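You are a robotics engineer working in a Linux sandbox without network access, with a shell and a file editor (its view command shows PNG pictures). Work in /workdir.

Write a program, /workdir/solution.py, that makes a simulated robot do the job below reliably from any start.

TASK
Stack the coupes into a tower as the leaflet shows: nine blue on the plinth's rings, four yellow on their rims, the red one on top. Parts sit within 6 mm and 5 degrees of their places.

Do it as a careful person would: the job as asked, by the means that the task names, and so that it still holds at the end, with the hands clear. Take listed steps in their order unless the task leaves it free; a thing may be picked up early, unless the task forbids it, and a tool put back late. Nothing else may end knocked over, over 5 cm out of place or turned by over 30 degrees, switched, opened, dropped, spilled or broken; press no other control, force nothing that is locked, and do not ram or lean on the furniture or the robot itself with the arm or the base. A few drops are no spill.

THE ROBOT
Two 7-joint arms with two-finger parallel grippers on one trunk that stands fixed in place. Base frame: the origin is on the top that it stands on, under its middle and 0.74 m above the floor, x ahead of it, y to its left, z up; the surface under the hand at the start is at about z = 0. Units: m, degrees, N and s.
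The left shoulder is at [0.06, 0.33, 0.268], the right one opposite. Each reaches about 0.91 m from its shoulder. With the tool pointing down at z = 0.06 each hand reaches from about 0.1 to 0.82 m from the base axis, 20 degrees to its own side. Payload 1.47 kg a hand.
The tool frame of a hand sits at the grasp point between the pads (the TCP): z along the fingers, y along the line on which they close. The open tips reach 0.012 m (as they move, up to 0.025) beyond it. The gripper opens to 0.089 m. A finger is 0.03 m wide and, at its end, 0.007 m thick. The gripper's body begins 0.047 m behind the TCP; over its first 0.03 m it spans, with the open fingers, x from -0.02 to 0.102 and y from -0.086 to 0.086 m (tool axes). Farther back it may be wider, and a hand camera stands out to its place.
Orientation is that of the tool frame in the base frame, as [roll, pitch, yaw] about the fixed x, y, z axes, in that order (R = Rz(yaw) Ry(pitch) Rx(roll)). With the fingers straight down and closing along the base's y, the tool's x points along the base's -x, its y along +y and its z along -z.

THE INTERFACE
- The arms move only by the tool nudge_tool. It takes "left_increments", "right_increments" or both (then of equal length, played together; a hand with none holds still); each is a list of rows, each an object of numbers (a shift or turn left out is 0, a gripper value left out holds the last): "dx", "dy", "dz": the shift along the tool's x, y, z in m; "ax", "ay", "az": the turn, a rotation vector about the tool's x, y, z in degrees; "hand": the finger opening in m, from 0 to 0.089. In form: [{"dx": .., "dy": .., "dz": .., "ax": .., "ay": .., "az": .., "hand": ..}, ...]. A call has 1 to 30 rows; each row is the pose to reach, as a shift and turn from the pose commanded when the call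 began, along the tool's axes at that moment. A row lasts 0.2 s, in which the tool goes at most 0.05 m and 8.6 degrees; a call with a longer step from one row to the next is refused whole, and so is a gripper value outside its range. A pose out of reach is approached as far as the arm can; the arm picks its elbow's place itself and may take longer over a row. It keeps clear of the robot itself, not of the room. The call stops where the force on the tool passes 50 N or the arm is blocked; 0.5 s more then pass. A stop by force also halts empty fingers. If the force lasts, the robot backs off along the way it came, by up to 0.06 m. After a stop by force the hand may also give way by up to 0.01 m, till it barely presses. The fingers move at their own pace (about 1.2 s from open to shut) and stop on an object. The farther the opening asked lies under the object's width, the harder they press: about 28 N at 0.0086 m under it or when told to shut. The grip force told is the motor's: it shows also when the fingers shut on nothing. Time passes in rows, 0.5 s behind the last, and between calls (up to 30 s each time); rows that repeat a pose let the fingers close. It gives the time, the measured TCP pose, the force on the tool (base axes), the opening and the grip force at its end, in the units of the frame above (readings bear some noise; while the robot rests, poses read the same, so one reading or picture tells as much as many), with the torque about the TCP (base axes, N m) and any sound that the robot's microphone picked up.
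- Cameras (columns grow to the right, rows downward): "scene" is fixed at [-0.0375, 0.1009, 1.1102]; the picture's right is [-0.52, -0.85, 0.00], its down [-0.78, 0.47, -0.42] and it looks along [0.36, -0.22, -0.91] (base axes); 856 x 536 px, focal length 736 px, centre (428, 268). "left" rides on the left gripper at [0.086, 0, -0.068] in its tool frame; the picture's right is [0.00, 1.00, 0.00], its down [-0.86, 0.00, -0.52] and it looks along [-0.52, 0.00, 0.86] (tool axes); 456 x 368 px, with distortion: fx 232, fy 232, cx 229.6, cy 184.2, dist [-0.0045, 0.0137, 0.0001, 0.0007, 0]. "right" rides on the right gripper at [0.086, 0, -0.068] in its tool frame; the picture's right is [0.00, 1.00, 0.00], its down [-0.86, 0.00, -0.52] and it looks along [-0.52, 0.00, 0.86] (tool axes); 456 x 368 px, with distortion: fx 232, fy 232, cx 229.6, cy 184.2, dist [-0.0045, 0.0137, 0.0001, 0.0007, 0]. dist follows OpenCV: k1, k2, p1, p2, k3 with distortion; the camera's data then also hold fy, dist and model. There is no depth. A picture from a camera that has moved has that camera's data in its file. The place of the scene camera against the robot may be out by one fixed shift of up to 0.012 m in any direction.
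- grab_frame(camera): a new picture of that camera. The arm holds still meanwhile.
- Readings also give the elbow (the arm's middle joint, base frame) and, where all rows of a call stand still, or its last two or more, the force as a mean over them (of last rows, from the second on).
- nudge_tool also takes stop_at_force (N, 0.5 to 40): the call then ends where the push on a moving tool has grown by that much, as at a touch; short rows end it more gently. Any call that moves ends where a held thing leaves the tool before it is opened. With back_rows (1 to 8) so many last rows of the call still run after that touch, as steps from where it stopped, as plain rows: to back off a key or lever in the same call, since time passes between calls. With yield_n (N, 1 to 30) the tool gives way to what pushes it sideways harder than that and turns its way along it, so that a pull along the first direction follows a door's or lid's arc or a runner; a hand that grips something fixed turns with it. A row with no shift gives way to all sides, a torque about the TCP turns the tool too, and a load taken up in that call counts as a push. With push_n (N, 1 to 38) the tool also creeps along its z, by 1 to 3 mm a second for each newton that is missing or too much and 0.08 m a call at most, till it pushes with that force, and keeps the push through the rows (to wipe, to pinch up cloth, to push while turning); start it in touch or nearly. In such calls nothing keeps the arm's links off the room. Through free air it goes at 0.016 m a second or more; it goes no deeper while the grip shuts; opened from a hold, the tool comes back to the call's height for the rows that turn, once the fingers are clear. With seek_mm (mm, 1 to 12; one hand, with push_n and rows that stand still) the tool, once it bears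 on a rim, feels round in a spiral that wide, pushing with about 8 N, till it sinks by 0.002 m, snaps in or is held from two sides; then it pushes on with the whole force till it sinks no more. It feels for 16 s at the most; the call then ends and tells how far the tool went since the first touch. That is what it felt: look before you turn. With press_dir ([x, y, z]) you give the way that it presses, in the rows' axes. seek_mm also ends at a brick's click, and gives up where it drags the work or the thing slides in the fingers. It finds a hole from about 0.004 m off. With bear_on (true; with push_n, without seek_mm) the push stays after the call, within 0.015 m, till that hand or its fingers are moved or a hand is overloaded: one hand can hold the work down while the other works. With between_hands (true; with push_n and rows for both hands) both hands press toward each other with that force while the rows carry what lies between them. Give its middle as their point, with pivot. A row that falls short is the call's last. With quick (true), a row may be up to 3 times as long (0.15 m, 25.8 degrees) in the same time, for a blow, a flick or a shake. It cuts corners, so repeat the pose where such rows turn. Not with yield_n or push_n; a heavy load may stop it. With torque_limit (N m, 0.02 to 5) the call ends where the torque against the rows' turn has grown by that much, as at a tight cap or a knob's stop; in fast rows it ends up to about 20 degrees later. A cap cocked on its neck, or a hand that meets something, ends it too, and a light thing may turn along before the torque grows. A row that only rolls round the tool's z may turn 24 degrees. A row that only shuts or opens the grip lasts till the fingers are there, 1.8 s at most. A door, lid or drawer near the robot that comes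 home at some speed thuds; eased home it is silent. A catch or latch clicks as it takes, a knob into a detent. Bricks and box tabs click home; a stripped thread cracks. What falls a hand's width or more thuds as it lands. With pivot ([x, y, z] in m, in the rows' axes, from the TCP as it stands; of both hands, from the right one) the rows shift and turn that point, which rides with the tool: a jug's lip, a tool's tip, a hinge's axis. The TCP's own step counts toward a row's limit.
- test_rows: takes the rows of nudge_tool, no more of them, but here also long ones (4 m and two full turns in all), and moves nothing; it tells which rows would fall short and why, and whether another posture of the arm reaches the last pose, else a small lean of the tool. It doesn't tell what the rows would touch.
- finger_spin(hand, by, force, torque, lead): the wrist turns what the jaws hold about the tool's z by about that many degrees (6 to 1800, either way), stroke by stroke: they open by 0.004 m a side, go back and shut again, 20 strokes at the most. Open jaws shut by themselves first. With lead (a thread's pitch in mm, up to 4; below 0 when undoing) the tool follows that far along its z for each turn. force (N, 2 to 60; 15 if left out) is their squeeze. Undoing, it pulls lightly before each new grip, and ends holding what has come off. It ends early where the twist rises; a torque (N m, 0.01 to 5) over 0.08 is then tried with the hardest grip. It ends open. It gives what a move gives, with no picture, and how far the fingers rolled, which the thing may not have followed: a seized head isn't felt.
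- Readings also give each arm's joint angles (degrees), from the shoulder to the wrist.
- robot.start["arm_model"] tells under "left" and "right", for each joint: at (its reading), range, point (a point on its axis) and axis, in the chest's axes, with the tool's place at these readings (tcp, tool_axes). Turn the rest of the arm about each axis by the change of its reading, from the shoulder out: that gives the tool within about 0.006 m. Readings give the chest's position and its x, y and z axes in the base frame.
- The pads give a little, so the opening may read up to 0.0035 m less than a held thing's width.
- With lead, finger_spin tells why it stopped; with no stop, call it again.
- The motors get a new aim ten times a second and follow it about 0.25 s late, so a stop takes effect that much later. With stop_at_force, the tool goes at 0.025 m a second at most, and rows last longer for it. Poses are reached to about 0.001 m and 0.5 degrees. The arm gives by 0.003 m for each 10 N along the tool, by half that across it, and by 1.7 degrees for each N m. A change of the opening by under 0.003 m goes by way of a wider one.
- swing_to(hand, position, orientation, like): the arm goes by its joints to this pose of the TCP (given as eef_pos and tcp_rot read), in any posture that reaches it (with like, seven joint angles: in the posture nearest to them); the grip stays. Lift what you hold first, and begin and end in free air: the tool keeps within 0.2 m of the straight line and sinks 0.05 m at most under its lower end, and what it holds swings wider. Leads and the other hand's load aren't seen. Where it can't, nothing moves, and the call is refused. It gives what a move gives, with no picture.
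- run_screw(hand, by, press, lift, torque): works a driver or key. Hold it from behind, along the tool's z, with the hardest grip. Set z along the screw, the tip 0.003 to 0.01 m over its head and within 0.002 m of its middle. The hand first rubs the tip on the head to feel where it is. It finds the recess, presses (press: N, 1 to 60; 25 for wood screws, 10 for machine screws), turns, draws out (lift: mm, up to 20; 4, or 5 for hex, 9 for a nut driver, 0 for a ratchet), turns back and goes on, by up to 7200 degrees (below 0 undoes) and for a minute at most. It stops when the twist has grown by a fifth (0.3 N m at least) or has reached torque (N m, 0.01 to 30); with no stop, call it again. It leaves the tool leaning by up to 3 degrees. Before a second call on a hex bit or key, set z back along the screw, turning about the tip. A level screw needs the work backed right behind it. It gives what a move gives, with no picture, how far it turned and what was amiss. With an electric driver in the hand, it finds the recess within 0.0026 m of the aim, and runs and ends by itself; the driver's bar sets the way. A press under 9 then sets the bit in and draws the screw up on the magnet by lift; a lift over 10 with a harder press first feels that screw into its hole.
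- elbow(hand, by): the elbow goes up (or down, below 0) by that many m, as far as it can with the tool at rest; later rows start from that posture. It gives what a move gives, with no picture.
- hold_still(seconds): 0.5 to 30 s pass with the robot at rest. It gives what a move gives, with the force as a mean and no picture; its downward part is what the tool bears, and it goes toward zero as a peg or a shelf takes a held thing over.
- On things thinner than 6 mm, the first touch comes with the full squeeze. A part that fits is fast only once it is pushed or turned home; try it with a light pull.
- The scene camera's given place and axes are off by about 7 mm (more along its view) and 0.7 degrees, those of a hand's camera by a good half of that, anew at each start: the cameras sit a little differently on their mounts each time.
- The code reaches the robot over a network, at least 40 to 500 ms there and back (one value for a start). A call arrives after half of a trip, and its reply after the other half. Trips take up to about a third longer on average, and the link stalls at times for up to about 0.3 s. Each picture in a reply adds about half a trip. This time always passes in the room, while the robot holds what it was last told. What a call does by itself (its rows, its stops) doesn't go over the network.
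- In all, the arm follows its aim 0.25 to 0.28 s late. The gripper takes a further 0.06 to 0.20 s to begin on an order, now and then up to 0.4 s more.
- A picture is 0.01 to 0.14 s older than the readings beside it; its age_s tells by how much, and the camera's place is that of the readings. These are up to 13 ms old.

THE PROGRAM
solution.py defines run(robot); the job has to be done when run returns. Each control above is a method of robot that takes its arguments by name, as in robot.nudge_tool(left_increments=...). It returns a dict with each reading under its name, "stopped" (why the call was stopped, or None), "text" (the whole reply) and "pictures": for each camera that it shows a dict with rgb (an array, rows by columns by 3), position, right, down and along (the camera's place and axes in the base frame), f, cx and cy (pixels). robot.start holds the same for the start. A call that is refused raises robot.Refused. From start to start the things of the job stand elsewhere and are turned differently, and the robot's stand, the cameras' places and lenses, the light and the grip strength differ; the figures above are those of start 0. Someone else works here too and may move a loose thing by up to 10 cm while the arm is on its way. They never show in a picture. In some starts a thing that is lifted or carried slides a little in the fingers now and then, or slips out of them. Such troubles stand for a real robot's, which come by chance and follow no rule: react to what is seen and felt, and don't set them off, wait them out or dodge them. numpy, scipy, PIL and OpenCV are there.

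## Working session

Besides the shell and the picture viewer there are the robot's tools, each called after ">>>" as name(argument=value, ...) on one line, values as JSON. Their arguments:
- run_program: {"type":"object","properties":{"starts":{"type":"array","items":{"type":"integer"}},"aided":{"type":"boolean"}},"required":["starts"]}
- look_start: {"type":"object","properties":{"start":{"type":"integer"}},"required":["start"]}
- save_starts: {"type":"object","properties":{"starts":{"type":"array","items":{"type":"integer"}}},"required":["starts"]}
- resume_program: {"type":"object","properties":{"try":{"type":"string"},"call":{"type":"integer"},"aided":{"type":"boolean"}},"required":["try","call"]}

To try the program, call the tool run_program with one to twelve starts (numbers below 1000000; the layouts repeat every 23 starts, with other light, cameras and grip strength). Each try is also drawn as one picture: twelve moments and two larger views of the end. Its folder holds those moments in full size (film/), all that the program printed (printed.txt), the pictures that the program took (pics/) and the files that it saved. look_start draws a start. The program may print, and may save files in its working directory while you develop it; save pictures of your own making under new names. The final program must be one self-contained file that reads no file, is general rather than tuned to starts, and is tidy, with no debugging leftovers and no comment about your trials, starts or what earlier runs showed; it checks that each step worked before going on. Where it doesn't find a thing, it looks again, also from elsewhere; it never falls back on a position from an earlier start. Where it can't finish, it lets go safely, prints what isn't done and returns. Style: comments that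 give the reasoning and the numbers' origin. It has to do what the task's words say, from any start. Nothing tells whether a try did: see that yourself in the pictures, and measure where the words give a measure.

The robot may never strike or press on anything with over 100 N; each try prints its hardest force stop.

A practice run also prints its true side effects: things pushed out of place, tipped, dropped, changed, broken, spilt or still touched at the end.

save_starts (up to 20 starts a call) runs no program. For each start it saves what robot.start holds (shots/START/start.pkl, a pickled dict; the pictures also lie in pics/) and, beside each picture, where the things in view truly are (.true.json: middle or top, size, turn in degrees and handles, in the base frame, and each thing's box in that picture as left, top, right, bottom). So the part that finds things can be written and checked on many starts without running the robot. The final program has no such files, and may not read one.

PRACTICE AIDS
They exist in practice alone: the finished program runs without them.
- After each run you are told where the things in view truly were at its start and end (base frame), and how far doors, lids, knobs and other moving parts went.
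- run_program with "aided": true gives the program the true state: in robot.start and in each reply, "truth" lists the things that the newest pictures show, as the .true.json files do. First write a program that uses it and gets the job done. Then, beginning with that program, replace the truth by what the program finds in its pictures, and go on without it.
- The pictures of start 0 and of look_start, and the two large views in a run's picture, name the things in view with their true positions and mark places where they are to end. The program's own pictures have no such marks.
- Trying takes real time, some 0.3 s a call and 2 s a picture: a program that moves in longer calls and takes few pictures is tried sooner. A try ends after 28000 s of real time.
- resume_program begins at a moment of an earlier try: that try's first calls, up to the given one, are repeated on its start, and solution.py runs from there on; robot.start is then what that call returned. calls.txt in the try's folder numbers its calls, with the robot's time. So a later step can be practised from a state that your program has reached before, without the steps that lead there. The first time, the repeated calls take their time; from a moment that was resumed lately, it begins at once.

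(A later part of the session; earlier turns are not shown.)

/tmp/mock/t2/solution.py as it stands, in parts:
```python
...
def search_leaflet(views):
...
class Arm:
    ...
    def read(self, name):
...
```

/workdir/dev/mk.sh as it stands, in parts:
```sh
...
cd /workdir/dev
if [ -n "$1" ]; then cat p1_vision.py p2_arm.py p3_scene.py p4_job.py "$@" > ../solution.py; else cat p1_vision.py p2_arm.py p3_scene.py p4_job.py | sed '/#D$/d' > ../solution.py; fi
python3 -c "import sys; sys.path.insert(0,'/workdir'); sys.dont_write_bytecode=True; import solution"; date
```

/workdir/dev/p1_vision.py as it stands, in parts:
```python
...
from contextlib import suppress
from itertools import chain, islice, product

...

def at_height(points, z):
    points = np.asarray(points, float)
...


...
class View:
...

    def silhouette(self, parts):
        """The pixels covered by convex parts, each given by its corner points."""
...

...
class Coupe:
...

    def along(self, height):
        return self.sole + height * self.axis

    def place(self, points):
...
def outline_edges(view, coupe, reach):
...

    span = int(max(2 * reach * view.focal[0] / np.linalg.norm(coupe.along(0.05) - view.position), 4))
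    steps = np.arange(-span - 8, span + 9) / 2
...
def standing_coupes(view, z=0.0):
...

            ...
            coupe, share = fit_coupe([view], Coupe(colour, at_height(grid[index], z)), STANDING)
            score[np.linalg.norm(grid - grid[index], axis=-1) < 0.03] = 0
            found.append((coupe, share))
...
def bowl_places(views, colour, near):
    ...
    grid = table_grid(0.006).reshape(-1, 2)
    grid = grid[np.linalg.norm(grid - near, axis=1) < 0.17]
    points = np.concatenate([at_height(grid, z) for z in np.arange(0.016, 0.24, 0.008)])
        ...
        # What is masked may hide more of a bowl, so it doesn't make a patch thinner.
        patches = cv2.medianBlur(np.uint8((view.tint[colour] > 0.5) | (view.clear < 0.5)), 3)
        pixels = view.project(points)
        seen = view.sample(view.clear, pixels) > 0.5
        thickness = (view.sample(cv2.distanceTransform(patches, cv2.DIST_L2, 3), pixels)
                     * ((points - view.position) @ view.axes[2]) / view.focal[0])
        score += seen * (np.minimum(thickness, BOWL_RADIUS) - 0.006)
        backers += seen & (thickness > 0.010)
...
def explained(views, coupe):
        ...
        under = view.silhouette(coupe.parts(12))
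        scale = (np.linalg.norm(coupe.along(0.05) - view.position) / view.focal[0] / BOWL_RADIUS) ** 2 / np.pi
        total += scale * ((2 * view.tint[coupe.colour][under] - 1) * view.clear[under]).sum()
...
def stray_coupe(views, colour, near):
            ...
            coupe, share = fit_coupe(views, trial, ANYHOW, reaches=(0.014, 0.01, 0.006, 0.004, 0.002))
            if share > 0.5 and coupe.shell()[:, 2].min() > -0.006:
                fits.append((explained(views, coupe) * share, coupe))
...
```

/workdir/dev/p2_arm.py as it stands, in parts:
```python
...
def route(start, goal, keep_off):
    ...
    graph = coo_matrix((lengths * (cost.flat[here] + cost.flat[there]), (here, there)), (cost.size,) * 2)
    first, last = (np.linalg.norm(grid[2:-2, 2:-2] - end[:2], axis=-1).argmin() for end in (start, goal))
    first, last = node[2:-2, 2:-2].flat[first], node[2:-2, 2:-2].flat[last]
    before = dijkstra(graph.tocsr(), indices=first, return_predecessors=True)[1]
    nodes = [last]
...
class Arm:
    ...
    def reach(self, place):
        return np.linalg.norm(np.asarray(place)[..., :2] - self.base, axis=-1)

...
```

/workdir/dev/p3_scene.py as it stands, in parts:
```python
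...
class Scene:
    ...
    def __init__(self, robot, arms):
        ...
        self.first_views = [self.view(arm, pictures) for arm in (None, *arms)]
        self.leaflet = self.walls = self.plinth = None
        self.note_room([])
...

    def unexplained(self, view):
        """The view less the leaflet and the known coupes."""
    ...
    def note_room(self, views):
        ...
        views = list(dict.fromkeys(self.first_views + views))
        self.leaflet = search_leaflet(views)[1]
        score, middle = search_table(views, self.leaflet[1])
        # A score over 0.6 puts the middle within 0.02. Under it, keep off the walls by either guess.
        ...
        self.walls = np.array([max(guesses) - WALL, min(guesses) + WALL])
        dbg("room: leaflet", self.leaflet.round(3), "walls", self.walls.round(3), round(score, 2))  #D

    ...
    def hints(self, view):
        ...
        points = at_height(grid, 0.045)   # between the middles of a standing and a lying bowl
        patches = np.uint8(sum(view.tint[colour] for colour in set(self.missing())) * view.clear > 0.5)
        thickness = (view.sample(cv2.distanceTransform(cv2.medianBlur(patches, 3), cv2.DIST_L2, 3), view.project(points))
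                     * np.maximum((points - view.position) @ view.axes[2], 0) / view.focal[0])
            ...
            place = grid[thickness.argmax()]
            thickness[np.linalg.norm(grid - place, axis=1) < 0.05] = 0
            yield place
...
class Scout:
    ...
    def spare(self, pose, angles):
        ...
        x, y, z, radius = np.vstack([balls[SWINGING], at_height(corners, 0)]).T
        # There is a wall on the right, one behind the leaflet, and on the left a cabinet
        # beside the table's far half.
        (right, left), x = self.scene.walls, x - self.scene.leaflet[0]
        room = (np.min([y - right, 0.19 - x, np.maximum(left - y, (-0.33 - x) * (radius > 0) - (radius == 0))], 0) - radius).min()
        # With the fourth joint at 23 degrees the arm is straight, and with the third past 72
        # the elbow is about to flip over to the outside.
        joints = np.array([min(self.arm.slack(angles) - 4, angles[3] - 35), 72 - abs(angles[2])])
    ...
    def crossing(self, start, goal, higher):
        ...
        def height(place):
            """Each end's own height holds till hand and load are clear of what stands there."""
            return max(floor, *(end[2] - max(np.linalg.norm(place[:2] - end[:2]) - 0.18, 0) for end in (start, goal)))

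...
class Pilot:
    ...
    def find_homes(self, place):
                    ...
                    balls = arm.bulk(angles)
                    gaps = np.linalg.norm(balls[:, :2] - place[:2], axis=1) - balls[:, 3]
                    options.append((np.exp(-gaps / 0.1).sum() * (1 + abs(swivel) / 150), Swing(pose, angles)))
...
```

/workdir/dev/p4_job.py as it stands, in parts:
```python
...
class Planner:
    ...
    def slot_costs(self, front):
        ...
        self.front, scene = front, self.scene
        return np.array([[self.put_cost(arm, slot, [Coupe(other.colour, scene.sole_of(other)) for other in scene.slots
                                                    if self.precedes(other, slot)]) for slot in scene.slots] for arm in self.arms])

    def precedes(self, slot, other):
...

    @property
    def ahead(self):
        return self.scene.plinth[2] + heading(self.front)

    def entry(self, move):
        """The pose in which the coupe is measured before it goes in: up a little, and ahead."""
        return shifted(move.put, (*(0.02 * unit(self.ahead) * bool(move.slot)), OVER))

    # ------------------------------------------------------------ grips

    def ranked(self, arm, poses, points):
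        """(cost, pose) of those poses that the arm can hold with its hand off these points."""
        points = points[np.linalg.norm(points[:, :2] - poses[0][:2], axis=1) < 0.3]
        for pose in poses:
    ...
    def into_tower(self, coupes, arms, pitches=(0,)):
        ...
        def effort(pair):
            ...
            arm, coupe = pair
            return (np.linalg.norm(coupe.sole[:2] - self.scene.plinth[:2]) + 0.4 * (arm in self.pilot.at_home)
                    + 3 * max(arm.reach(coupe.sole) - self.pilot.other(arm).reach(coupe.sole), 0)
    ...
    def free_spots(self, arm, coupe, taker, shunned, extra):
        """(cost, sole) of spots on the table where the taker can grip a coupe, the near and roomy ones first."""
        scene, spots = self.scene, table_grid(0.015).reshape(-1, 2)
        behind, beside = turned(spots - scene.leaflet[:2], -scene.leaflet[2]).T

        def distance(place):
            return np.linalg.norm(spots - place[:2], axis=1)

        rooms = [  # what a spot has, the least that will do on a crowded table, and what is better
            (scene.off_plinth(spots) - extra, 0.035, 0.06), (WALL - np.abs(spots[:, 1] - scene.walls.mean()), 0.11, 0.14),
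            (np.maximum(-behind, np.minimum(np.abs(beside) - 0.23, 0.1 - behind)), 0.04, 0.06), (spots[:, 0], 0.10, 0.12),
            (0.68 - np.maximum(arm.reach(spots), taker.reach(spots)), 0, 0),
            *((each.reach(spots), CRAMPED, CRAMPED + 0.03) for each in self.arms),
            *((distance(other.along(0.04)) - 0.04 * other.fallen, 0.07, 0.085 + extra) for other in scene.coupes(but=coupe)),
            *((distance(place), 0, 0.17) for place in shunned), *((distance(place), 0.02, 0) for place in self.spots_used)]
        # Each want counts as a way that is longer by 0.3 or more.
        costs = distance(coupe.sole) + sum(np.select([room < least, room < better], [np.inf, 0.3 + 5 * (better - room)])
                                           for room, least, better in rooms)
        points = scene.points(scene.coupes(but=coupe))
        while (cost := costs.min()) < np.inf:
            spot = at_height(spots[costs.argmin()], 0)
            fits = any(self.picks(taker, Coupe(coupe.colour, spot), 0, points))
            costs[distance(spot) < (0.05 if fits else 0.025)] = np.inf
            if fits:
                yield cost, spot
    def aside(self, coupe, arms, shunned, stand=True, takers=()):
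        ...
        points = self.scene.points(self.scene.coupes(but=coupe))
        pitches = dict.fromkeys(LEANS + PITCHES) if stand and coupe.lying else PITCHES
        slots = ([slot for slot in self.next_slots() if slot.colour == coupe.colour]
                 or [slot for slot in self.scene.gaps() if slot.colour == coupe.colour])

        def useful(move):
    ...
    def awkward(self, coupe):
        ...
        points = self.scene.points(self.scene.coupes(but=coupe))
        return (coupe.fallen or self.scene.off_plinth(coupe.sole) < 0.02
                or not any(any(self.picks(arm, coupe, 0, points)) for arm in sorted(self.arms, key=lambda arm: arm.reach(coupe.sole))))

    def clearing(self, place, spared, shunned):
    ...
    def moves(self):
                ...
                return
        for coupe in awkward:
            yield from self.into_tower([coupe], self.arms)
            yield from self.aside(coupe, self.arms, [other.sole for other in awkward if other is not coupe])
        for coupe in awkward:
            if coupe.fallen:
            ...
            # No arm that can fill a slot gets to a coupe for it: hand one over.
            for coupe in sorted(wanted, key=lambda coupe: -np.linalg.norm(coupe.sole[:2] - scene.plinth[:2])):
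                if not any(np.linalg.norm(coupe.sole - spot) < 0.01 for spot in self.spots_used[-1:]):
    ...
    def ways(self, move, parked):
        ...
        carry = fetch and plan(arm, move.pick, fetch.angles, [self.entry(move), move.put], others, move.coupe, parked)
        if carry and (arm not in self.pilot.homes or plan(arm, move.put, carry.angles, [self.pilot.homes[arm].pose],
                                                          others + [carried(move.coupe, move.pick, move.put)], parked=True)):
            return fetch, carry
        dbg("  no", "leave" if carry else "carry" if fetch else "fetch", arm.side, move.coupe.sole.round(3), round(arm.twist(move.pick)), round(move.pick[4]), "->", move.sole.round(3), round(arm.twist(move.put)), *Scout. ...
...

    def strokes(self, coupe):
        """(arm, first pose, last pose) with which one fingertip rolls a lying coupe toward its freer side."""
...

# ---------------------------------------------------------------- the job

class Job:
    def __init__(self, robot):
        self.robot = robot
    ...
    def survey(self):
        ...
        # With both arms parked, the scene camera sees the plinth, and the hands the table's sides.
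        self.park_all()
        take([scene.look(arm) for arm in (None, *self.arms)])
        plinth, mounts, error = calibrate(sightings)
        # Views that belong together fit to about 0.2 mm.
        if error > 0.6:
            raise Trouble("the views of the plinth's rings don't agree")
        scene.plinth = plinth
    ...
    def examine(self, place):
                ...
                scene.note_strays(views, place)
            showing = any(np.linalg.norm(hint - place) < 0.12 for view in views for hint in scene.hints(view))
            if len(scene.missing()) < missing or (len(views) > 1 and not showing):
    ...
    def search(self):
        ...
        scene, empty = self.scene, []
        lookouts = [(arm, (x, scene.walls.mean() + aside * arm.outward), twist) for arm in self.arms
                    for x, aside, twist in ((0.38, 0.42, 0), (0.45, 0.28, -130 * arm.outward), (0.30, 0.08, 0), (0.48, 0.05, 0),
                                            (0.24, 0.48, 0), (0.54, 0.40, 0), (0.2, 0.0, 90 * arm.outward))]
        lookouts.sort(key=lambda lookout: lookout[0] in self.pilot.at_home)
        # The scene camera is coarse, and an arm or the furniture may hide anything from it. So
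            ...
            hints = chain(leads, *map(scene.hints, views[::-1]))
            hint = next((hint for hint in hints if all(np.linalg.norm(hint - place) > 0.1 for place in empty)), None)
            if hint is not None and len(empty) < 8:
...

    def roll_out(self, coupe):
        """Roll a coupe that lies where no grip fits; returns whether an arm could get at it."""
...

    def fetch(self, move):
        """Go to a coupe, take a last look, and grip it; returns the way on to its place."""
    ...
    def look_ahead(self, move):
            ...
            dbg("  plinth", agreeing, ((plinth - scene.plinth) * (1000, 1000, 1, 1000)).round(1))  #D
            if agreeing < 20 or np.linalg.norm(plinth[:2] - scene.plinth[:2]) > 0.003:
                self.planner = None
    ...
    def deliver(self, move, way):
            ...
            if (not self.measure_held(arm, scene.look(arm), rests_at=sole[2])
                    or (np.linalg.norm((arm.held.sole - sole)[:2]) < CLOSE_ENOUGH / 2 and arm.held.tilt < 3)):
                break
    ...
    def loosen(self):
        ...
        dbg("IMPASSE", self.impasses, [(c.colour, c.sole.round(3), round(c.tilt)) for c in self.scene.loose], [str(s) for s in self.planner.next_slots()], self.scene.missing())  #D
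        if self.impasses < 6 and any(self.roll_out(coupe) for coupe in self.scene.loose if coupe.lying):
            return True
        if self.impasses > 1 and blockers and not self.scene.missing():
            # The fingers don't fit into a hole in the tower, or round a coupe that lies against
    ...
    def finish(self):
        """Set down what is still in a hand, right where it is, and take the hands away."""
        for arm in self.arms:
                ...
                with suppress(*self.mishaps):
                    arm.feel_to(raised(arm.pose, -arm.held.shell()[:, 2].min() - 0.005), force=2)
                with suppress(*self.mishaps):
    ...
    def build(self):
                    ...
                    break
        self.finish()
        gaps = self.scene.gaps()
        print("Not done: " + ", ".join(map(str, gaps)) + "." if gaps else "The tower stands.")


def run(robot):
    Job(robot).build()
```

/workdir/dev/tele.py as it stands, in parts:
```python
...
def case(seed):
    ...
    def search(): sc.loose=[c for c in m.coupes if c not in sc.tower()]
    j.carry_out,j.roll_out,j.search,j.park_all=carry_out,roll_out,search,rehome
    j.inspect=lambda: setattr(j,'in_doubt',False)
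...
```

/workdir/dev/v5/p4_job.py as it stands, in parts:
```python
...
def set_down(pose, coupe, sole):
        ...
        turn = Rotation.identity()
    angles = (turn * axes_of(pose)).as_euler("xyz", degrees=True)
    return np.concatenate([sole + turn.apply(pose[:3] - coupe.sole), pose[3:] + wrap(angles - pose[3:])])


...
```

```bash
cd /workdir; for s in 225 228 230 231 233; do echo == $s; grep -A9 TROUBLE runs/035_start$s/dbg.txt | cut -c1-150 | grep -v "  new \|home \|cal \|room:\|  no \| tower \|stray fits"; grep -c "  no " runs/035_start$s/dbg.txt; grep -c IMPASSE runs/035_start$s/dbg.txt; done; cat dev/dbg.py
```

```text
== 225
[94] TROUBLE the blue coupe slipped out [  0.237   0.058   0.187 180.2    20.    -16.7  ] 
[97]   hint [0.237 0.058] ['blue']
[103]   stray blue [0.3142 0.05   0.051 ] 180 -90
[103] searched; missing [] 14
[103]   DETOUR left 4 False
--
[493] TROUBLE the red coupe slipped out [  0.389   0.113   0.263 180.1    -0.2    35.7  ] 
[496]   hint [0.389 0.113] ['red']
[510]   hint [0.194 0.266] ['red']
[516]   hint [0.38  0.345] ['red']
[522]   stray red [0.3787 0.3235 0.025 ] 87 81
[522] searched; missing [] 1
23
0
== 228
[244] TROUBLE the blue coupe slipped out [  0.325  -0.132   0.187 180.      0.     44.849] 
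[247]   hint [ 0.325 -0.132] ['blue']
[253]   stray blue [ 0.3199 -0.1286  0.051 ] 0 0
[253] searched; missing [] 8
--
[315] TROUBLE the blue coupe slipped out [  0.333  -0.072   0.19  179.8     0.1    45.3  ] 
[318]   hint [ 0.333 -0.072] ['blue']
[331]   stray blue [ 0.416  -0.1737  0.0259] 89 -82
[331] searched; missing [] 6
4
0
== 230
[162] TROUBLE the blue coupe slipped out [  0.433  -0.479   0.187 179.9     0.     -6.2  ] 
[165]   hint [ 0.433 -0.48 ] ['blue']
[171]   hint [ 0.397 -0.613] ['blue']
[177]   stray blue [ 0.3106 -0.6157  0.0252] 88 -175
[177] searched; missing [] 10
17
0
== 231
[51] TROUBLE the blue coupe is not where it was seen [  0.163  -0.515   0.139 180.02   20.02  -73.776] 
[63] pick left blue [0.324  0.0576 0.    ] moved [-1.  -1.6  0. ] gap 0.0539 27.5 twist 0 pitch 0.0
[67]   held [2.8 1.6 3.6] tilt 0.8 0.98 gap 0.0539
[67]   plinth 144 [ 1.   0.2  0.2 -0.6]
[70]   down True [0.3 0.3 2.9]
[71]   held [-0.7 -0.4  1. ] tilt 1.1 0.89 gap 0.0539
[74] blue at [-1.0, -1.0]: off by [-0.7 -0.6 -0. ] mm 0.88 left 142.1 [ 0.1864 -0.2074  0.012 ]
[81] pick left blue [0.3466 0.1616 0.    ] moved [1.  0.4 0. ] gap 0.0556 27.9 twist 119 pitch 0.0
[85]   held [1.3 1.5 1. ] tilt 1.0 0.91 gap 0.0556
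[88]   down True [ 0.8 -0.2  1.1]
--
[136] TROUBLE the blue coupe is not where it was seen [  0.209  -0.522   0.135 180.      0.04  -67.049] 
[142] pick right blue [ 0.2328 -0.5333  0.    ] moved [ 0.4 -0.   0. ] gap 0.054 27.8 twist -15 pitch 0.0
[146]   held [-1.5  0.3  1.1] tilt 0.6 0.98 gap 0.054
[149]   down True [-0.3 -0.9  0.8]
[150]   held [1.  0.6 0.3] tilt 0.4 0.91 gap 0.054
[153] blue at [-1.0, 1.0]: off by [ 0.8 -0.5 -0. ] mm 0.84 right 277.4 [ 0.1983 -0.084   0.012 ]
[160] pick right blue [ 0.5331 -0.5388  0.    ] moved [ 1.1 -0.7  0. ] gap 0.0548 27.7 twist -15 pitch 0.0
[164]   held [-0.1  1.5  0.9] tilt 1.7 0.87 gap 0.0548
[167]   down True [-0.3 -0.1  2. ]
[168]   held [ 0.6 -0.6  1.1] tilt 1.5 0.89 gap 0.0548
5
0
== 233
[125] TROUBLE the blue coupe slipped out [  0.445  -0.197   0.187 179.9    -0.3   -37.5  ] 
[128]   hint [ 0.445 -0.198] ['blue']
[134]   stray blue [ 0.4423 -0.2303  0.0259] 88 117
[134] searched; missing [] 11
[155] pick right blue [ 0.4594 -0.2652  0.0243] moved [-0.3 -0.1  0. ] gap 0.0542 27.5 twist -83 pitch -32.0
[160]   held [ 1.9 -0.9  1.2] tilt 1.1 0.71 gap 0.0542
0
0


class Recorder:
    def __init__(self, robot):
        self._robot, self.start, self.Refused, self.log = robot, robot.start, robot.Refused, [("start", {}, robot.start)]

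    def __getattr__(self, name):
        def call(**kwargs):
            try:
                reply = getattr(self._robot, name)(**kwargs)
            except self.Refused as refusal:
                self.log.append((name, kwargs, {"refused": str(refusal)}))
                raise
            self.log.append((name, kwargs, reply))
            return reply
        return call

    def save(self):
        import pickle
        def slim(reply):
            reply = dict(reply)
            if reply.get("pictures"):
                reply["pictures"] = {c: {k: v for k, v in p.items() if k != "rgb"} for c, p in reply["pictures"].items()}
            return reply
        pickle.dump([(n, k, slim(r)) for n, k, r in self.log], open("log.pkl", "wb"))


np.set_printoptions(suppress=True, linewidth=200)
RECORDER = None


def dbg(*words):
    print("[%d]" % (len(RECORDER.log) - 1 if RECORDER else 0), *words, file=OUT, flush=True)


def run(robot):
    global RECORDER, OUT
    OUT = None if type(robot).__name__ == "Mock" else open("dbg.txt", "w")
    RECORDER = Recorder(robot)
    try:
        Job(RECORDER).build()
    finally:
        RECORDER.save()

Scout.why = ()
```

```bash
cd /workdir/dev; mkdir -p v9; cp p[1-4]_*.py v9/; python3 - <<'E'
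from ed import edit
import re
s=open('p4_job.py').read()
a=s.index("    def strokes(self, coupe):"); b=s.index("\n# ---------------------------------------------------------------- the job")
s=s[:a].rstrip('\n')+"\n\n"+s[b:]
a=s.index("    def roll_out(self, coupe):"); b=s.index("    def fetch(self, move):")
s=s[:a]+s[b:]
open('p4_job.py','w').write(s)
edit('p4_job.py','''        if self.impasses < 6 and any(self.roll_out(coupe) for coupe in self.scene.loose if coupe.lying):
            return True
''','')
edit('p3_scene.py','''        self.leaflet = search_leaflet(views)[1]
''','''        self.leaflet_match, self.leaflet = search_leaflet(views)
''','round(score, 2))  #D','round(score, 2), "match", round(self.leaflet_match, 2))  #D',
'self.leaflet = self.walls = self.plinth = None','self.leaflet = self.leaflet_match = self.walls = self.plinth = None')
E
./mk.sh; awk 'length>120{print FILENAME":"FNR": "length": "$0}' ../solution.py; wc -l ../solution.py; ./mk.sh dbg.py
```

```text
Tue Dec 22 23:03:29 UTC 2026
../solution.py:355: 125:         strips = [at_height(np.stack(np.meshgrid(np.arange(-0.08, 0.68, 0.008), middles + side * (TABLE_HALF + out)), -1), 0)
../solution.py:840: 121:             turn = min(short, short * (1 - 360 / (np.linalg.norm(short) + 1e-9)), key=lambda v: np.linalg.norm(v - turn))
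../solution.py:1024: 129:         return view.without([leaflet_sheet(self.leaflet, 0.05, margin=0.01)] + bodies(self.coupes() + self.held(), margin=0.003))
../solution.py:1076: 129:                 in_front = [bodies(other for other in self.coupes(but=coupe) if np.linalg.norm(other.along(0.05) - view.position)
../solution.py:1099: 121:         thickness = (view.sample(cv2.distanceTransform(cv2.medianBlur(patches, 3), cv2.DIST_L2, 3), view.project(points))
../solution.py:1142: 130:         room = (np.min([y - right, 0.19 - x, np.maximum(left - y, (-0.33 - x) * (radius > 0) - (radius == 0))], 0) - radius).min()
../solution.py:1151: 127:         return min(clearance(pose, self.points), carried(self.load, ORIGIN, pose).clearance(self.points) if self.load else 1.0)
../solution.py:1226: 124:         lowest = min(pose[2] - hand_depth(pose), carried(self.load, ORIGIN, pose).shell()[:, 2].min() if self.load else 1.0)
../solution.py:1360: 121:                 if np.abs((step - (np.vstack(legs)[-1] if legs else arm.pose)) / (1, 1, 1, 500, 500, 500)).max() > 0.001:
../solution.py:1445: 133:     return continued(np.append(sole + turn.apply(pose[:3] - coupe.sole), (turn * axes_of(pose)).as_euler("xyz", degrees=True)), pose)
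../solution.py:1471: 127:         self.can_fill = {arm: {slot for slot, cost in zip(scene.slots, row) if cost < BARRED} for arm, row in zip(arms, costs)}
../solution.py:1489: 131:                                                     if self.precedes(other, slot)]) for slot in scene.slots] for arm in self.arms])
../solution.py:1550: 136:         return [(cost + abs(wrap(pose[5] - self.ahead)) / 30, pose) for cost, pose in self.puts(arm, coupe, pick, sole, twists, points)]
../solution.py:1553: 124:         """Lists of (cost, pose) picks that can stand the coupe up, or else lay it down; those in one list hold it alike."""
../solution.py:1567: 134:         options = [(pick_cost + put_cost + (abs(arm.twist(pick) - arm.twist(put)) + abs(arm.twist(pick) - arm.twist(arm.pose))) / 300,
../solution.py:1568: 128:                     Move(arm, coupe, pick, put, sole, slot)) for pick_cost, pick in picks for put_cost, put, sole, slot in puts]
../solution.py:1571: 122:             if (len(tried) < 4 and not any(alike(move.pick, other.pick, 0.02, 25) and alike(move.put, other.put, 0.05, 30)
../solution.py:1608: 122:             (scene.off_plinth(spots) - extra, 0.035, 0.06), (WALL - np.abs(spots[:, 1] - scene.walls.mean()), 0.11, 0.14),
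../solution.py:1609: 122:             (np.maximum(-behind, np.minimum(np.abs(beside) - 0.23, 0.1 - behind)), 0.04, 0.06), (spots[:, 0], 0.10, 0.12),
../solution.py:1612: 125:             *((distance(other.along(0.04)) - 0.04 * other.fallen, 0.07, 0.085 + extra) for other in scene.coupes(but=coupe)),
../solution.py:1613: 123:             *((distance(place), 0, 0.17) for place in shunned), *((distance(place), 0.02, 0) for place in self.spots_used)]
../solution.py:1639: 131:             for taker in takers or sorted((arm, self.pilot.other(arm)), key=lambda taker: -len(self.can_fill[taker] & set(slots))):
../solution.py:1645: 130:                                  for cost, spot in islice(self.free_spots(arm, coupe, taker, shunned, 0 if stand else 0.045), 12)]
../solution.py:1648: 126:                         for cost, pose in self.puts(arm, coupe, picks[0][1], spot, np.arange(-135, 136, 45), points)], useful)
../solution.py:1654: 135:                 or not any(any(self.picks(arm, coupe, 0, points)) for arm in sorted(self.arms, key=lambda arm: arm.reach(coupe.sole))))
../solution.py:1658: 137:         near = sorted((coupe for coupe in self.scene.loose if coupe not in spared and np.linalg.norm(coupe.sole[:2] - place[:2]) < 0.16),
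../solution.py:1662: 131:             yield from (move for move in self.aside(coupe, self.arms, shunned) if np.linalg.norm(move.sole[:2] - place[:2]) > 0.16)
../solution.py:1683: 125:                 yield from self.aside(coupe, self.arms, [other.sole for other in awkward if other is not coupe], stand=False)
../solution.py:1708: 125:                                                           others + [carried(move.coupe, move.pick, move.put)], parked=True)):
../solution.py:1795: 138:         z = max([0.25] + [coupe.sole[2] + HEIGHT + 0.085 for coupe in self.scene.tower() if np.linalg.norm(coupe.sole[:2] - place) < 0.3])
../solution.py:1796: 128:         arms = sorted(self.arms, key=lambda arm: (arm.reach(place) < 0.1, arm.reach(place) + 0.1 * (arm in self.pilot.at_home)))
../solution.py:1800: 136:             if any(self.pilot.go(arm, np.array([*(place + beyond * unit(yaw)), z, 180, 0, yaw])) for beyond in (0.08, 0.16, 0.24, 0.0)):
../solution.py:1820: 128:                     for x, aside, twist in ((0.38, 0.42, 0), (0.45, 0.28, -130 * arm.outward), (0.30, 0.08, 0), (0.48, 0.05, 0),
../solution.py:1864: 126:         scene.loose = [other for other in scene.loose if np.linalg.norm(other.along(0.04) - seen.along(0.04)) > 0.04] + [seen]
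../solution.py:1921: 125:         touched = arm.feel_to(raised(goal, 0.005), force=3) or arm.feel_to(raised(goal, -under), force=2, fine=under + 0.005)
2086 ../solution.py
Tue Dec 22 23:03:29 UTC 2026
```

```bash
cd /workdir/dev; cat > lm.py <<'E'
import sys,os,pickle,json,numpy as np
sys.path.insert(0,'/workdir'); sys.dont_write_bytecode=True
import solution as S
S.OUT=open('/dev/null','w')
class R: pass
out=[]
for s in sorted(map(int,os.listdir('/workdir/shots'))):
    r=R(); r.start=pickle.load(open(f'/workdir/shots/{s}/start.pkl','rb'))
    arms=[S.Arm(r,'left'),S.Arm(r,'right')]; sc=S.Scene(r,arms)
    t=[t for t in json.load(open(f'/workdir/shots/{s}/pics/000_scene.true.json'))['things'] if t['name']=='leaflet']
    e=(sc.leaflet[:2]-np.array(t[0]['centre'][:2])).round(3) if t else None
    out.append((round(sc.leaflet_match,2),s,e))
for o in sorted(out,key=lambda o:o[0])[:15]: print(o)
print(len(out),np.percentile([o[0] for o in out],[5,25,50,95]))
E=np.array([o[2] for o in out if o[2] is not None]); print(E.min(0),E.max(0),len(E))
E
time python3 lm.py
```

```text
(np.float64(0.4), 1307, array([-0.103,  0.006]))
(np.float64(0.41), 305, array([-0.099,  0.   ]))
(np.float64(0.41), 369, array([-0.091, -0.003]))
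(np.float64(0.42), 42, array([-0.103,  0.006]))
(np.float64(0.43), 11, array([-0.095, -0.002]))
(np.float64(0.43), 330, array([-0.099,  0.001]))
(np.float64(0.44), 334, array([-0.101,  0.002]))
(np.float64(0.45), 12, array([-0.101,  0.01 ]))
(np.float64(0.45), 366, array([-0.097, -0.005]))
(np.float64(0.46), 59, array([-0.096,  0.004]))
(np.float64(0.46), 313, array([-0.097, -0.001]))
(np.float64(0.46), 365, array([-0.097, -0.003]))
(np.float64(0.47), 50, array([-0.112, -0.01 ]))
(np.float64(0.47), 341, array([-0.091,  0.002]))
(np.float64(0.47), 383, array([-0.103,  0.002]))
204 [0.46 0.54 0.58 0.67]
[-0.112 -0.018] [-0.075  0.017] 204
real	1m30.577s
user	1m24.245s
sys	0m3.410s
```

```bash
cd /workdir/dev; python3 - <<'E'
from ed import edit
edit('p1_vision.py',
'''def at_height(points, z):''','''def spacing(places, place):
    """The distance(s) as seen from above."""
    return np.linalg.norm(np.asarray(places)[..., :2] - place[:2], axis=-1)


def at_height(points, z):''',
'''        strips = [at_height(np.stack(np.meshgrid(np.arange(-0.08, 0.68, 0.008), middles + side * (TABLE_HALF + out)), -1), 0)
                  for out in (-0.012, 0.012)]
''','''        edges = at_height(np.stack(np.meshgrid(np.arange(-0.08, 0.68, 0.008), middles + side * TABLE_HALF), -1), 0)
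        strips = [edges + (0, side * out, 0) for out in (-0.012, 0.012)]
''',
'score[np.linalg.norm(grid - grid[index], axis=-1) < 0.03] = 0','score[spacing(grid, grid[index]) < 0.03] = 0',
'grid = grid[np.linalg.norm(grid - near, axis=1) < 0.17]','grid = grid[spacing(grid, near) < 0.17]')
edit('p2_arm.py',
'''            turn = min(short, short * (1 - 360 / (np.linalg.norm(short) + 1e-9)), key=lambda v: np.linalg.norm(v - turn))
''','''            long = short * (1 - 360 / (np.linalg.norm(short) + 1e-9))
            turn = min(short, long, key=lambda vector: np.linalg.norm(vector - turn))
''',
'return np.linalg.norm(np.asarray(place)[..., :2] - self.base, axis=-1)','return spacing(place, self.base)',
'''    first, last = (np.linalg.norm(grid[2:-2, 2:-2] - end[:2], axis=-1).argmin() for end in (start, goal))
    first, last = node[2:-2, 2:-2].flat[first], node[2:-2, 2:-2].flat[last]
''','''    first, last = (node[2:-2, 2:-2].flat[spacing(grid[2:-2, 2:-2], end).argmin()] for end in (start, goal))
''')
edit('p3_scene.py',
'''        return view.without([leaflet_sheet(self.leaflet, 0.05, margin=0.01)] + bodies(self.coupes() + self.held(), margin=0.003))
''','''        known = bodies(self.coupes() + self.held(), margin=0.003)
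        return view.without([leaflet_sheet(self.leaflet, 0.05, margin=0.01), *known])
''',
'''                in_front = [bodies(other for other in self.coupes(but=coupe) if np.linalg.norm(other.along(0.05) - view.position)
                                   < np.linalg.norm(coupe.along(0.05) - view.position)) for view in views]
                bare = [self.apart(view, coupe).without(parts) for view, parts in zip(views, in_front)]
''','''                bare = [self.apart(view, coupe).without(self.in_front(view, coupe)) for view in views]
''',
'''    def unexplained(self, view):''','''    def in_front(self, view, coupe):
        """The parts of the coupes that are nearer to a camera than this one."""
        return bodies(other for other in self.coupes(but=coupe) if other.depth_in(view) < coupe.depth_in(view))

    def unexplained(self, view):''',
'''        thickness = (view.sample(cv2.distanceTransform(cv2.medianBlur(patches, 3), cv2.DIST_L2, 3), view.project(points))
                     * np.maximum((points - view.position) @ view.axes[2], 0) / view.focal[0])
''','''        thickness = view.thickness(patches, points)
''',
'''        patches = np.uint8(sum(view.tint[colour] for colour in set(self.missing())) * view.clear > 0.5)
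''','''        patches = sum(view.tint[colour] for colour in set(self.missing())) * view.clear > 0.5
''',
'thickness[np.linalg.norm(grid - place, axis=1) < 0.05] = 0','thickness[spacing(grid, place) < 0.05] = 0',
'''        # There is a wall on the right, one behind the leaflet, and on the left a cabinet
        # beside the table's far half.
        (right, left), x = self.scene.walls, x - self.scene.leaflet[0]
        room = (np.min([y - right, 0.19 - x, np.maximum(left - y, (-0.33 - x) * (radius > 0) - (radius == 0))], 0) - radius).min()
''','''        # There is a wall on the right, one behind the leaflet, and on the left a cabinet
        # beside the table's far half. The links may pass in front of that, the hand never.
        (right, left), x = self.scene.walls, x - self.scene.leaflet[0]
        cabinet = np.maximum(left - y, np.where(radius > 0, -0.33 - x, -1))
        room = (np.min([y - right, 0.19 - x, cabinet], 0) - radius).min()
''',
'''        return min(clearance(pose, self.points), carried(self.load, ORIGIN, pose).clearance(self.points) if self.load else 1.0)
''','''        room = clearance(pose, self.points)
        return min(room, carried(self.load, ORIGIN, pose).clearance(self.points)) if self.load else room
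''',
'''        lowest = min(pose[2] - hand_depth(pose), carried(self.load, ORIGIN, pose).shell()[:, 2].min() if self.load else 1.0)
''','''        lowest = pose[2] - hand_depth(pose)
        if self.load:
            lowest = min(lowest, carried(self.load, ORIGIN, pose).bottom)
''',
'''                if np.abs((step - (np.vstack(legs)[-1] if legs else arm.pose)) / (1, 1, 1, 500, 500, 500)).max() > 0.001:
''','''                if (np.abs(step - np.vstack([arm.pose, *legs])[-1]) > np.repeat((0.001, 0.5), 3)).any():
''',
'max(np.linalg.norm(place[:2] - end[:2]) - 0.18, 0)','max(spacing(place, end) - 0.18, 0)',
'gaps = np.linalg.norm(balls[:, :2] - place[:2], axis=1) - balls[:, 3]','gaps = spacing(balls, place) - balls[:, 3]')
edit('p1_vision.py',
'''    def silhouette(self, parts):''','''    def thickness(self, patches, points):
        """How far inside a mask's patches these points are seen, in m at the points' own distance."""
        inward = cv2.distanceTransform(cv2.medianBlur(np.uint8(patches), 3), cv2.DIST_L2, 3)
        depths = np.maximum((points - self.position) @ self.axes[2], 0)
        return self.sample(inward, self.project(points)) * depths / self.focal[0]

    def silhouette(self, parts):''',
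'''        patches = cv2.medianBlur(np.uint8((view.tint[colour] > 0.5) | (view.clear < 0.5)), 3)
        pixels = view.project(points)
        seen = view.sample(view.clear, pixels) > 0.5
        thickness = (view.sample(cv2.distanceTransform(patches, cv2.DIST_L2, 3), pixels)
                     * ((points - view.position) @ view.axes[2]) / view.focal[0])
''','''        thickness = view.thickness((view.tint[colour] > 0.5) | (view.clear < 0.5), points)
        seen = view.sample(view.clear, view.project(points)) > 0.5
''',
'''    def along(self, height):
        return self.sole + height * self.axis
''','''    @property
    def bottom(self):
        return self.shell()[:, 2].min()

    def along(self, height):
        return self.sole + height * self.axis

    def depth_in(self, view):
        return np.linalg.norm(self.along(0.05) - view.position)
''',
'2 * reach * view.focal[0] / np.linalg.norm(coupe.along(0.05) - view.position), 4','2 * reach * view.focal[0] / coupe.depth_in(view), 4',
'scale = (np.linalg.norm(coupe.along(0.05) - view.position) / view.focal[0]','scale = (coupe.depth_in(view) / view.focal[0]',
'coupe.shell()[:, 2].min() > -0.006','coupe.bottom > -0.006')
edit('p4_job.py',
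'''    return continued(np.append(sole + turn.apply(pose[:3] - coupe.sole), (turn * axes_of(pose)).as_euler("xyz", degrees=True)), pose)
''','''    angles = (turn * axes_of(pose)).as_euler("xyz", degrees=True)
    return continued(np.append(sole + turn.apply(pose[:3] - coupe.sole), angles), pose)
''',
'''        self.can_fill = {arm: {slot for slot, cost in zip(scene.slots, row) if cost < BARRED} for arm, row in zip(arms, costs)}
''','''        self.can_fill = {arm: set(compress(scene.slots, row < BARRED)) for arm, row in zip(arms, costs)}
''',
'''        return np.array([[self.put_cost(arm, slot, [Coupe(other.colour, scene.sole_of(other)) for other in scene.slots
                                                    if self.precedes(other, slot)]) for slot in scene.slots] for arm in self.arms])
''','''        before = {slot: [Coupe(other.colour, scene.sole_of(other)) for other in scene.slots
                         if self.precedes(other, slot)] for slot in scene.slots}
        return np.array([[self.put_cost(arm, slot, before[slot]) for slot in scene.slots] for arm in self.arms])
''',
'points = points[np.linalg.norm(points[:, :2] - poses[0][:2], axis=1) < 0.3]','points = points[spacing(points, poses[0]) < 0.3]',
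'''        return [(cost + abs(wrap(pose[5] - self.ahead)) / 30, pose) for cost, pose in self.puts(arm, coupe, pick, sole, twists, points)]
''','''        return [(cost + abs(wrap(pose[5] - self.ahead)) / 30, pose)
                for cost, pose in self.puts(arm, coupe, pick, sole, twists, points)]
''',
'''"""Lists of (cost, pose) picks that can stand the coupe up, or else lay it down; those in one list hold it alike."""''',
'''"""(cost, pose) picks that can stand the coupe up, or else lay it down, in lists that hold it alike."""''',
'''        options = [(pick_cost + put_cost + (abs(arm.twist(pick) - arm.twist(put)) + abs(arm.twist(pick) - arm.twist(arm.pose))) / 300,
                    Move(arm, coupe, pick, put, sole, slot)) for pick_cost, pick in picks for put_cost, put, sole, slot in puts]
        tried = []
        for _, move in sorted(options, key=lambda option: option[0]):
            if (len(tried) < 4 and not any(alike(move.pick, other.pick, 0.02, 25) and alike(move.put, other.put, 0.05, 30)
                                           for other in tried) and useful(move)):
                tried.append(move)
                yield move
''','''        options, tried = [], []
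        for (pick_cost, pick), (put_cost, put, sole, slot) in product(picks, puts):
            turning = sum(abs(arm.twist(pick) - arm.twist(pose)) for pose in (put, arm.pose))
            options.append((pick_cost + put_cost + turning / 300, Move(arm, coupe, pick, put, sole, slot)))
        for _, move in sorted(options, key=lambda option: option[0]):
            again = any(alike(move.pick, old.pick, 0.02, 25) and alike(move.put, old.put, 0.05, 30) for old in tried)
            if len(tried) < 4 and not again and useful(move):
                tried.append(move)
                yield move
''',
'return (np.linalg.norm(coupe.sole[:2] - self.scene.plinth[:2]) + 0.4','return (spacing(coupe.sole, self.scene.plinth) + 0.4',
'''        def distance(place):
            return np.linalg.norm(spots - place[:2], axis=1)

        rooms = [  # what a spot has, the least that will do on a crowded table, and what is better
            (scene.off_plinth(spots) - extra, 0.035, 0.06), (WALL - np.abs(spots[:, 1] - scene.walls.mean()), 0.11, 0.14),
            (np.maximum(-behind, np.minimum(np.abs(beside) - 0.23, 0.1 - behind)), 0.04, 0.06), (spots[:, 0], 0.10, 0.12),
            (0.68 - np.maximum(arm.reach(spots), taker.reach(spots)), 0, 0),
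            *((each.reach(spots), CRAMPED, CRAMPED + 0.03) for each in self.arms),
            *((distance(other.along(0.04)) - 0.04 * other.fallen, 0.07, 0.085 + extra) for other in scene.coupes(but=coupe)),
            *((distance(place), 0, 0.17) for place in shunned), *((distance(place), 0.02, 0) for place in self.spots_used)]
        # Each want counts as a way that is longer by 0.3 or more.
        costs = distance(coupe.sole) + sum(np.select([room < least, room < better], [np.inf, 0.3 + 5 * (better - room)])
                                           for room, least, better in rooms)
        points = scene.points(scene.coupes(but=coupe))
''','''        rooms = [  # what a spot has, the least that will do on a crowded table, and what is better
            (scene.off_plinth(spots) - extra, 0.035, 0.06),
            (WALL - np.abs(spots[:, 1] - scene.walls.mean()), 0.11, 0.14),
            (np.maximum(-behind, np.minimum(np.abs(beside) - 0.23, 0.1 - behind)), 0.04, 0.06),   # off the leaflet
            (spots[:, 0], 0.10, 0.12),                                                            # ahead of the robot
            (0.68 - np.maximum(arm.reach(spots), taker.reach(spots)), 0, 0),
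            *((each.reach(spots), CRAMPED, CRAMPED + 0.03) for each in self.arms),
            *((spacing(spots, other.along(0.04)) - 0.04 * other.fallen, 0.07, 0.085 + extra) for other in others),
            *((spacing(spots, place), 0, 0.17) for place in shunned),
            *((spacing(spots, place), 0.02, 0) for place in self.spots_used)]
        # Each want counts as a way that is longer by 0.3 or more.
        costs = spacing(spots, coupe.sole)
        for room, least, better in rooms:
            costs += np.select([room < least, room < better], [np.inf, 0.3 + 5 * (better - room)])
        points = scene.points(others)
''',
'''        scene, spots = self.scene, table_grid(0.015).reshape(-1, 2)
        behind, beside = turned(spots - scene.leaflet[:2], -scene.leaflet[2]).T

''','''        scene, spots, others = self.scene, table_grid(0.015).reshape(-1, 2), self.scene.coupes(but=coupe)
        behind, beside = turned(spots - scene.leaflet[:2], -scene.leaflet[2]).T
''',
'costs[distance(spot) < (0.05','costs[spacing(spots, spot) < (0.05',
'''            for taker in takers or sorted((arm, self.pilot.other(arm)), key=lambda taker: -len(self.can_fill[taker] & set(slots))):
                spots = None
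                for picks in self.grasps(arm, coupe, pitches, points, stand):
                    if spots is None:
                        # On its side, a coupe reaches 0.055 further from its sole.
                        spots = [(cost, spot + (0, 0, 0 if stand else BOWL_RADIUS))
                                 for cost, spot in islice(self.free_spots(arm, coupe, taker, shunned, 0 if stand else 0.045), 12)]
                    yield from self.pairings(arm, coupe, picks, [
                        (cost + 4 * spot_cost, pose, spot, None) for spot_cost, spot in spots
                        for cost, pose in self.puts(arm, coupe, picks[0][1], spot, np.arange(-135, 136, 45), points)], useful)
''','''            either = sorted((arm, self.pilot.other(arm)), key=lambda taker: -len(self.can_fill[taker] & set(slots)))
            for taker in takers or either:
                spots = None
                for picks in self.grasps(arm, coupe, pitches, points, stand):
                    if spots is None:
                        spots = [(cost, at_height(spot[:2], height))
                                 for cost, spot in islice(self.free_spots(arm, coupe, taker, shunned, extra), 12)]
                    puts = [(cost + 4 * spot_cost, pose, spot, None) for spot_cost, spot in spots
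                            for cost, pose in self.puts(arm, coupe, picks[0][1], spot, range(-135, 136, 45), points)]
                    yield from self.pairings(arm, coupe, picks, puts, useful)
''',
'''        pitches = dict.fromkeys(LEANS + PITCHES) if stand and coupe.lying else PITCHES
''','''        pitches = dict.fromkeys(LEANS + PITCHES) if stand and coupe.lying else PITCHES
        # On its side, a coupe reaches about 0.05 further from its sole.
        height, extra = (0.0, 0.0) if stand else (BOWL_RADIUS, 0.045)
''',
'''        return (coupe.fallen or self.scene.off_plinth(coupe.sole) < 0.02
                or not any(any(self.picks(arm, coupe, 0, points)) for arm in sorted(self.arms, key=lambda arm: arm.reach(coupe.sole))))
''','''        arms = sorted(self.arms, key=lambda arm: arm.reach(coupe.sole))
        return (coupe.fallen or self.scene.off_plinth(coupe.sole) < 0.02
                or not any(any(self.picks(arm, coupe, 0, points)) for arm in arms))
''',
'''        near = sorted((coupe for coupe in self.scene.loose if coupe not in spared and np.linalg.norm(coupe.sole[:2] - place[:2]) < 0.16),
                      key=lambda coupe: np.linalg.norm(coupe.sole - place))
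''','''        # An open hand reaches 0.10 to its camera's side, and a bowl is 0.056 wide.
        near = [coupe for coupe in self.scene.loose if coupe not in spared and spacing(coupe.sole, place) < 0.16]
        near.sort(key=lambda coupe: spacing(coupe.sole, place))
''',
'if np.linalg.norm(move.sole[:2] - place[:2]) > 0.16)','if spacing(move.sole, place) > 0.16)',
'''        for coupe in awkward:
            yield from self.into_tower([coupe], self.arms)
            yield from self.aside(coupe, self.arms, [other.sole for other in awkward if other is not coupe])
''','''        rest = {coupe: [other.sole for other in awkward if other is not coupe] for coupe in awkward}
        for coupe in awkward:
            yield from self.into_tower([coupe], self.arms)
            yield from self.aside(coupe, self.arms, rest[coupe])
''',
'self.aside(coupe, self.arms, [other.sole for other in awkward if other is not coupe], stand=False)','self.aside(coupe, self.arms, rest[coupe], stand=False)',
'key=lambda coupe: -np.linalg.norm(coupe.sole[:2] - scene.plinth[:2])','key=lambda coupe: -spacing(coupe.sole, scene.plinth)',
'''        if carry and (arm not in self.pilot.homes or plan(arm, move.put, carry.angles, [self.pilot.homes[arm].pose],
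                                                          others + [carried(move.coupe, move.pick, move.put)], parked=True)):
''','''        home, placed = self.pilot.homes.get(arm), carried(move.coupe, move.pick, move.put)
        if carry and (not home or plan(arm, move.put, carry.angles, [home.pose], others + [placed], parked=True)):
''',
'''        z = max([0.25] + [coupe.sole[2] + HEIGHT + 0.085 for coupe in self.scene.tower() if np.linalg.norm(coupe.sole[:2] - place) < 0.3])
        arms = sorted(self.arms, key=lambda arm: (arm.reach(place) < 0.1, arm.reach(place) + 0.1 * (arm in self.pilot.at_home)))
''','''        tops = [coupe.sole[2] + HEIGHT for coupe in self.scene.tower() if spacing(coupe.sole, place) < 0.3]
        z = max(0.25, max(tops, default=0) + 0.085)
        arms = sorted(self.arms, key=lambda arm: (arm.reach(place) < 0.1,
                                                  arm.reach(place) + 0.1 * (arm in self.pilot.at_home)))
''',
'''            if any(self.pilot.go(arm, np.array([*(place + beyond * unit(yaw)), z, 180, 0, yaw])) for beyond in (0.08, 0.16, 0.24, 0.0)):
''','''            if any(self.pilot.go(arm, np.array([*(place + beyond * unit(yaw)), z, 180, 0, yaw]))
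                   for beyond in (0.08, 0.16, 0.24, 0.0)):
''',
'''        lookouts = [(arm, (x, scene.walls.mean() + aside * arm.outward), twist) for arm in self.arms
                    for x, aside, twist in ((0.38, 0.42, 0), (0.45, 0.28, -130 * arm.outward), (0.30, 0.08, 0), (0.48, 0.05, 0),
                                            (0.24, 0.48, 0), (0.54, 0.40, 0), (0.2, 0.0, 90 * arm.outward))]
''','''        lookouts = [(arm, (x, scene.walls.mean() + aside * arm.outward), twist * arm.outward)
                    for arm, (x, aside, twist) in product(self.arms, LOOKOUTS)]
''',
'''class Job:
''','''# From 0.34 up, a hand's camera takes in about 0.3 by 0.6. So these poses (x, outward from the
# table's middle, twist) show the table's half, with what is behind the plinth or by the arm's base.
LOOKOUTS = ((0.38, 0.42, 0), (0.45, 0.28, -130), (0.30, 0.08, 0), (0.48, 0.05, 0), (0.24, 0.48, 0), (0.54, 0.40, 0),
            (0.20, 0.00, 90))


class Job:
''',
'''        scene.loose = [other for other in scene.loose if np.linalg.norm(other.along(0.04) - seen.along(0.04)) > 0.04] + [seen]
''','''        scene.loose = [other for other in scene.loose if np.linalg.norm(other.along(0.04) - seen.along(0.04)) > 0.04]
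        scene.loose.append(seen)
''',
'''        touched = arm.feel_to(raised(goal, 0.005), force=3) or arm.feel_to(raised(goal, -under), force=2, fine=under + 0.005)
''','''        touched = (arm.feel_to(raised(goal, 0.005), force=3)
                   or arm.feel_to(raised(goal, -under), force=2, fine=under + 0.005))
''',
'-arm.held.shell()[:, 2].min() - 0.005','-arm.held.bottom - 0.005',
'np.linalg.norm(plinth[:2] - scene.plinth[:2]) > 0.003','spacing(plinth, scene.plinth) > 0.003',
'np.linalg.norm((arm.held.sole - sole)[:2]) < CLOSE_ENOUGH / 2','spacing(arm.held.sole, sole) < CLOSE_ENOUGH / 2',
'any(np.linalg.norm(hint - place) < 0.12 for','any(spacing(hint, place) < 0.12 for',
'all(np.linalg.norm(hint - place) > 0.1 for','all(spacing(hint, place) > 0.1 for',
'''            self.park_all()

    def build(self):
''','''            self.park_all()
        gaps = self.scene.gaps()
        print("Not done: " + ", ".join(map(str, gaps)) + "." if gaps else "The tower stands.")

    def build(self):
''',
'''        self.finish()
        gaps = self.scene.gaps()
        print("Not done: " + ", ".join(map(str, gaps)) + "." if gaps else "The tower stands.")


def run(robot):
    Job(robot).build()
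''','''

def run(robot):
    job = Job(robot)
    try:
        job.build()
    finally:
        job.finish()
''',
'"""Set down what is still in a hand, right where it is, and take the hands away."""','"""Set down what is still in a hand, right where it is, take the hands away and tell what isn\'t done."""')
edit('p1_vision.py','from itertools import chain, islice, product','from itertools import chain, compress, islice, product')
edit('dbg.py','''        Job(RECORDER).build()
    finally:
''','''        job = Job(RECORDER)
        job.build()
        job.finish()
    finally:
''')
E
./mk.sh; awk 'length>120{print FILENAME":"FNR": "length": "$0}' ../solution.py; wc -l ../solution.py; ./mk.sh dbg.py; grep -n "build()\|\.run(" mock.py bench.py lie.py tele.py; sed -i 's/j.carry_out,j.roll_out,j.search,j.park_all=carry_out,roll_out,search,rehome/j.carry_out,j.search,j.park_all=carry_out,search,rehome/' tele.py; time ./all.sh m1 0 3 f7 f11
```

```text
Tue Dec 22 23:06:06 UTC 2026
2129 ../solution.py
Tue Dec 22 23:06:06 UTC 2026
mock.py:255:    try: S.run(m)
lie.py:16:    job.build()
0:  0 OK  done=14 worst=0.3 carries=17 t=612 sw=54  cpu 46 no=20 tr=0 det=0 imp=0
3:  3 OK  done=14 worst=0.3 carries=15 t=565 sw=38  cpu 35 no=0 tr=0 det=0 imp=0
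f7:  59 OK  done=14 worst=0.3 carries=32 t=1163 sw=35  cpu 121 no=127 tr=1 det=3 imp=0
f11:  8 OK  done=14 worst=0.3 carries=22 t=1000 sw=114  cpu 224 no=139 tr=3 det=7 imp=2
real	4m32.256s
user	7m1.466s
sys	0m2.229s
```

```bash
cd /workdir; ls runs | tail -3; wc -l solution.py; grep -c "dbg(" solution.py; tail -25 dev/p4_job.py
```

```text
035_start233
035_start234
035_start235
2205 solution.py
26

    def build(self):
        # Fourteen coupes take some 20 steps, and a mishap 3 to 5 more.
        in_a_row = 0
        for _ in range(90):
            try:
                if in_a_row:
                    self.recover()
                if not self.step():
                    break
                in_a_row = 0
            except self.mishaps as trouble:
                print(f"Trouble: {trouble}.")
                dbg("TROUBLE", trouble, *(arm.pose.round(3) for arm in self.arms if arm not in self.pilot.at_home), "" if isinstance(trouble, Trouble) else __import__("traceback").format_exc())  #D
                in_a_row += 1
                if in_a_row > 7:
                    break


def run(robot):
    job = Job(robot)
    try:
        job.build()
    finally:
        job.finish()
```

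```bash
cd /workdir/dev; ./mk.sh; grep -c "dbg\|Scout.why" ../solution.py; cp ../solution.py /workdir/dev/final_036.py
```

```text
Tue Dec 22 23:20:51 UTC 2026
0
```

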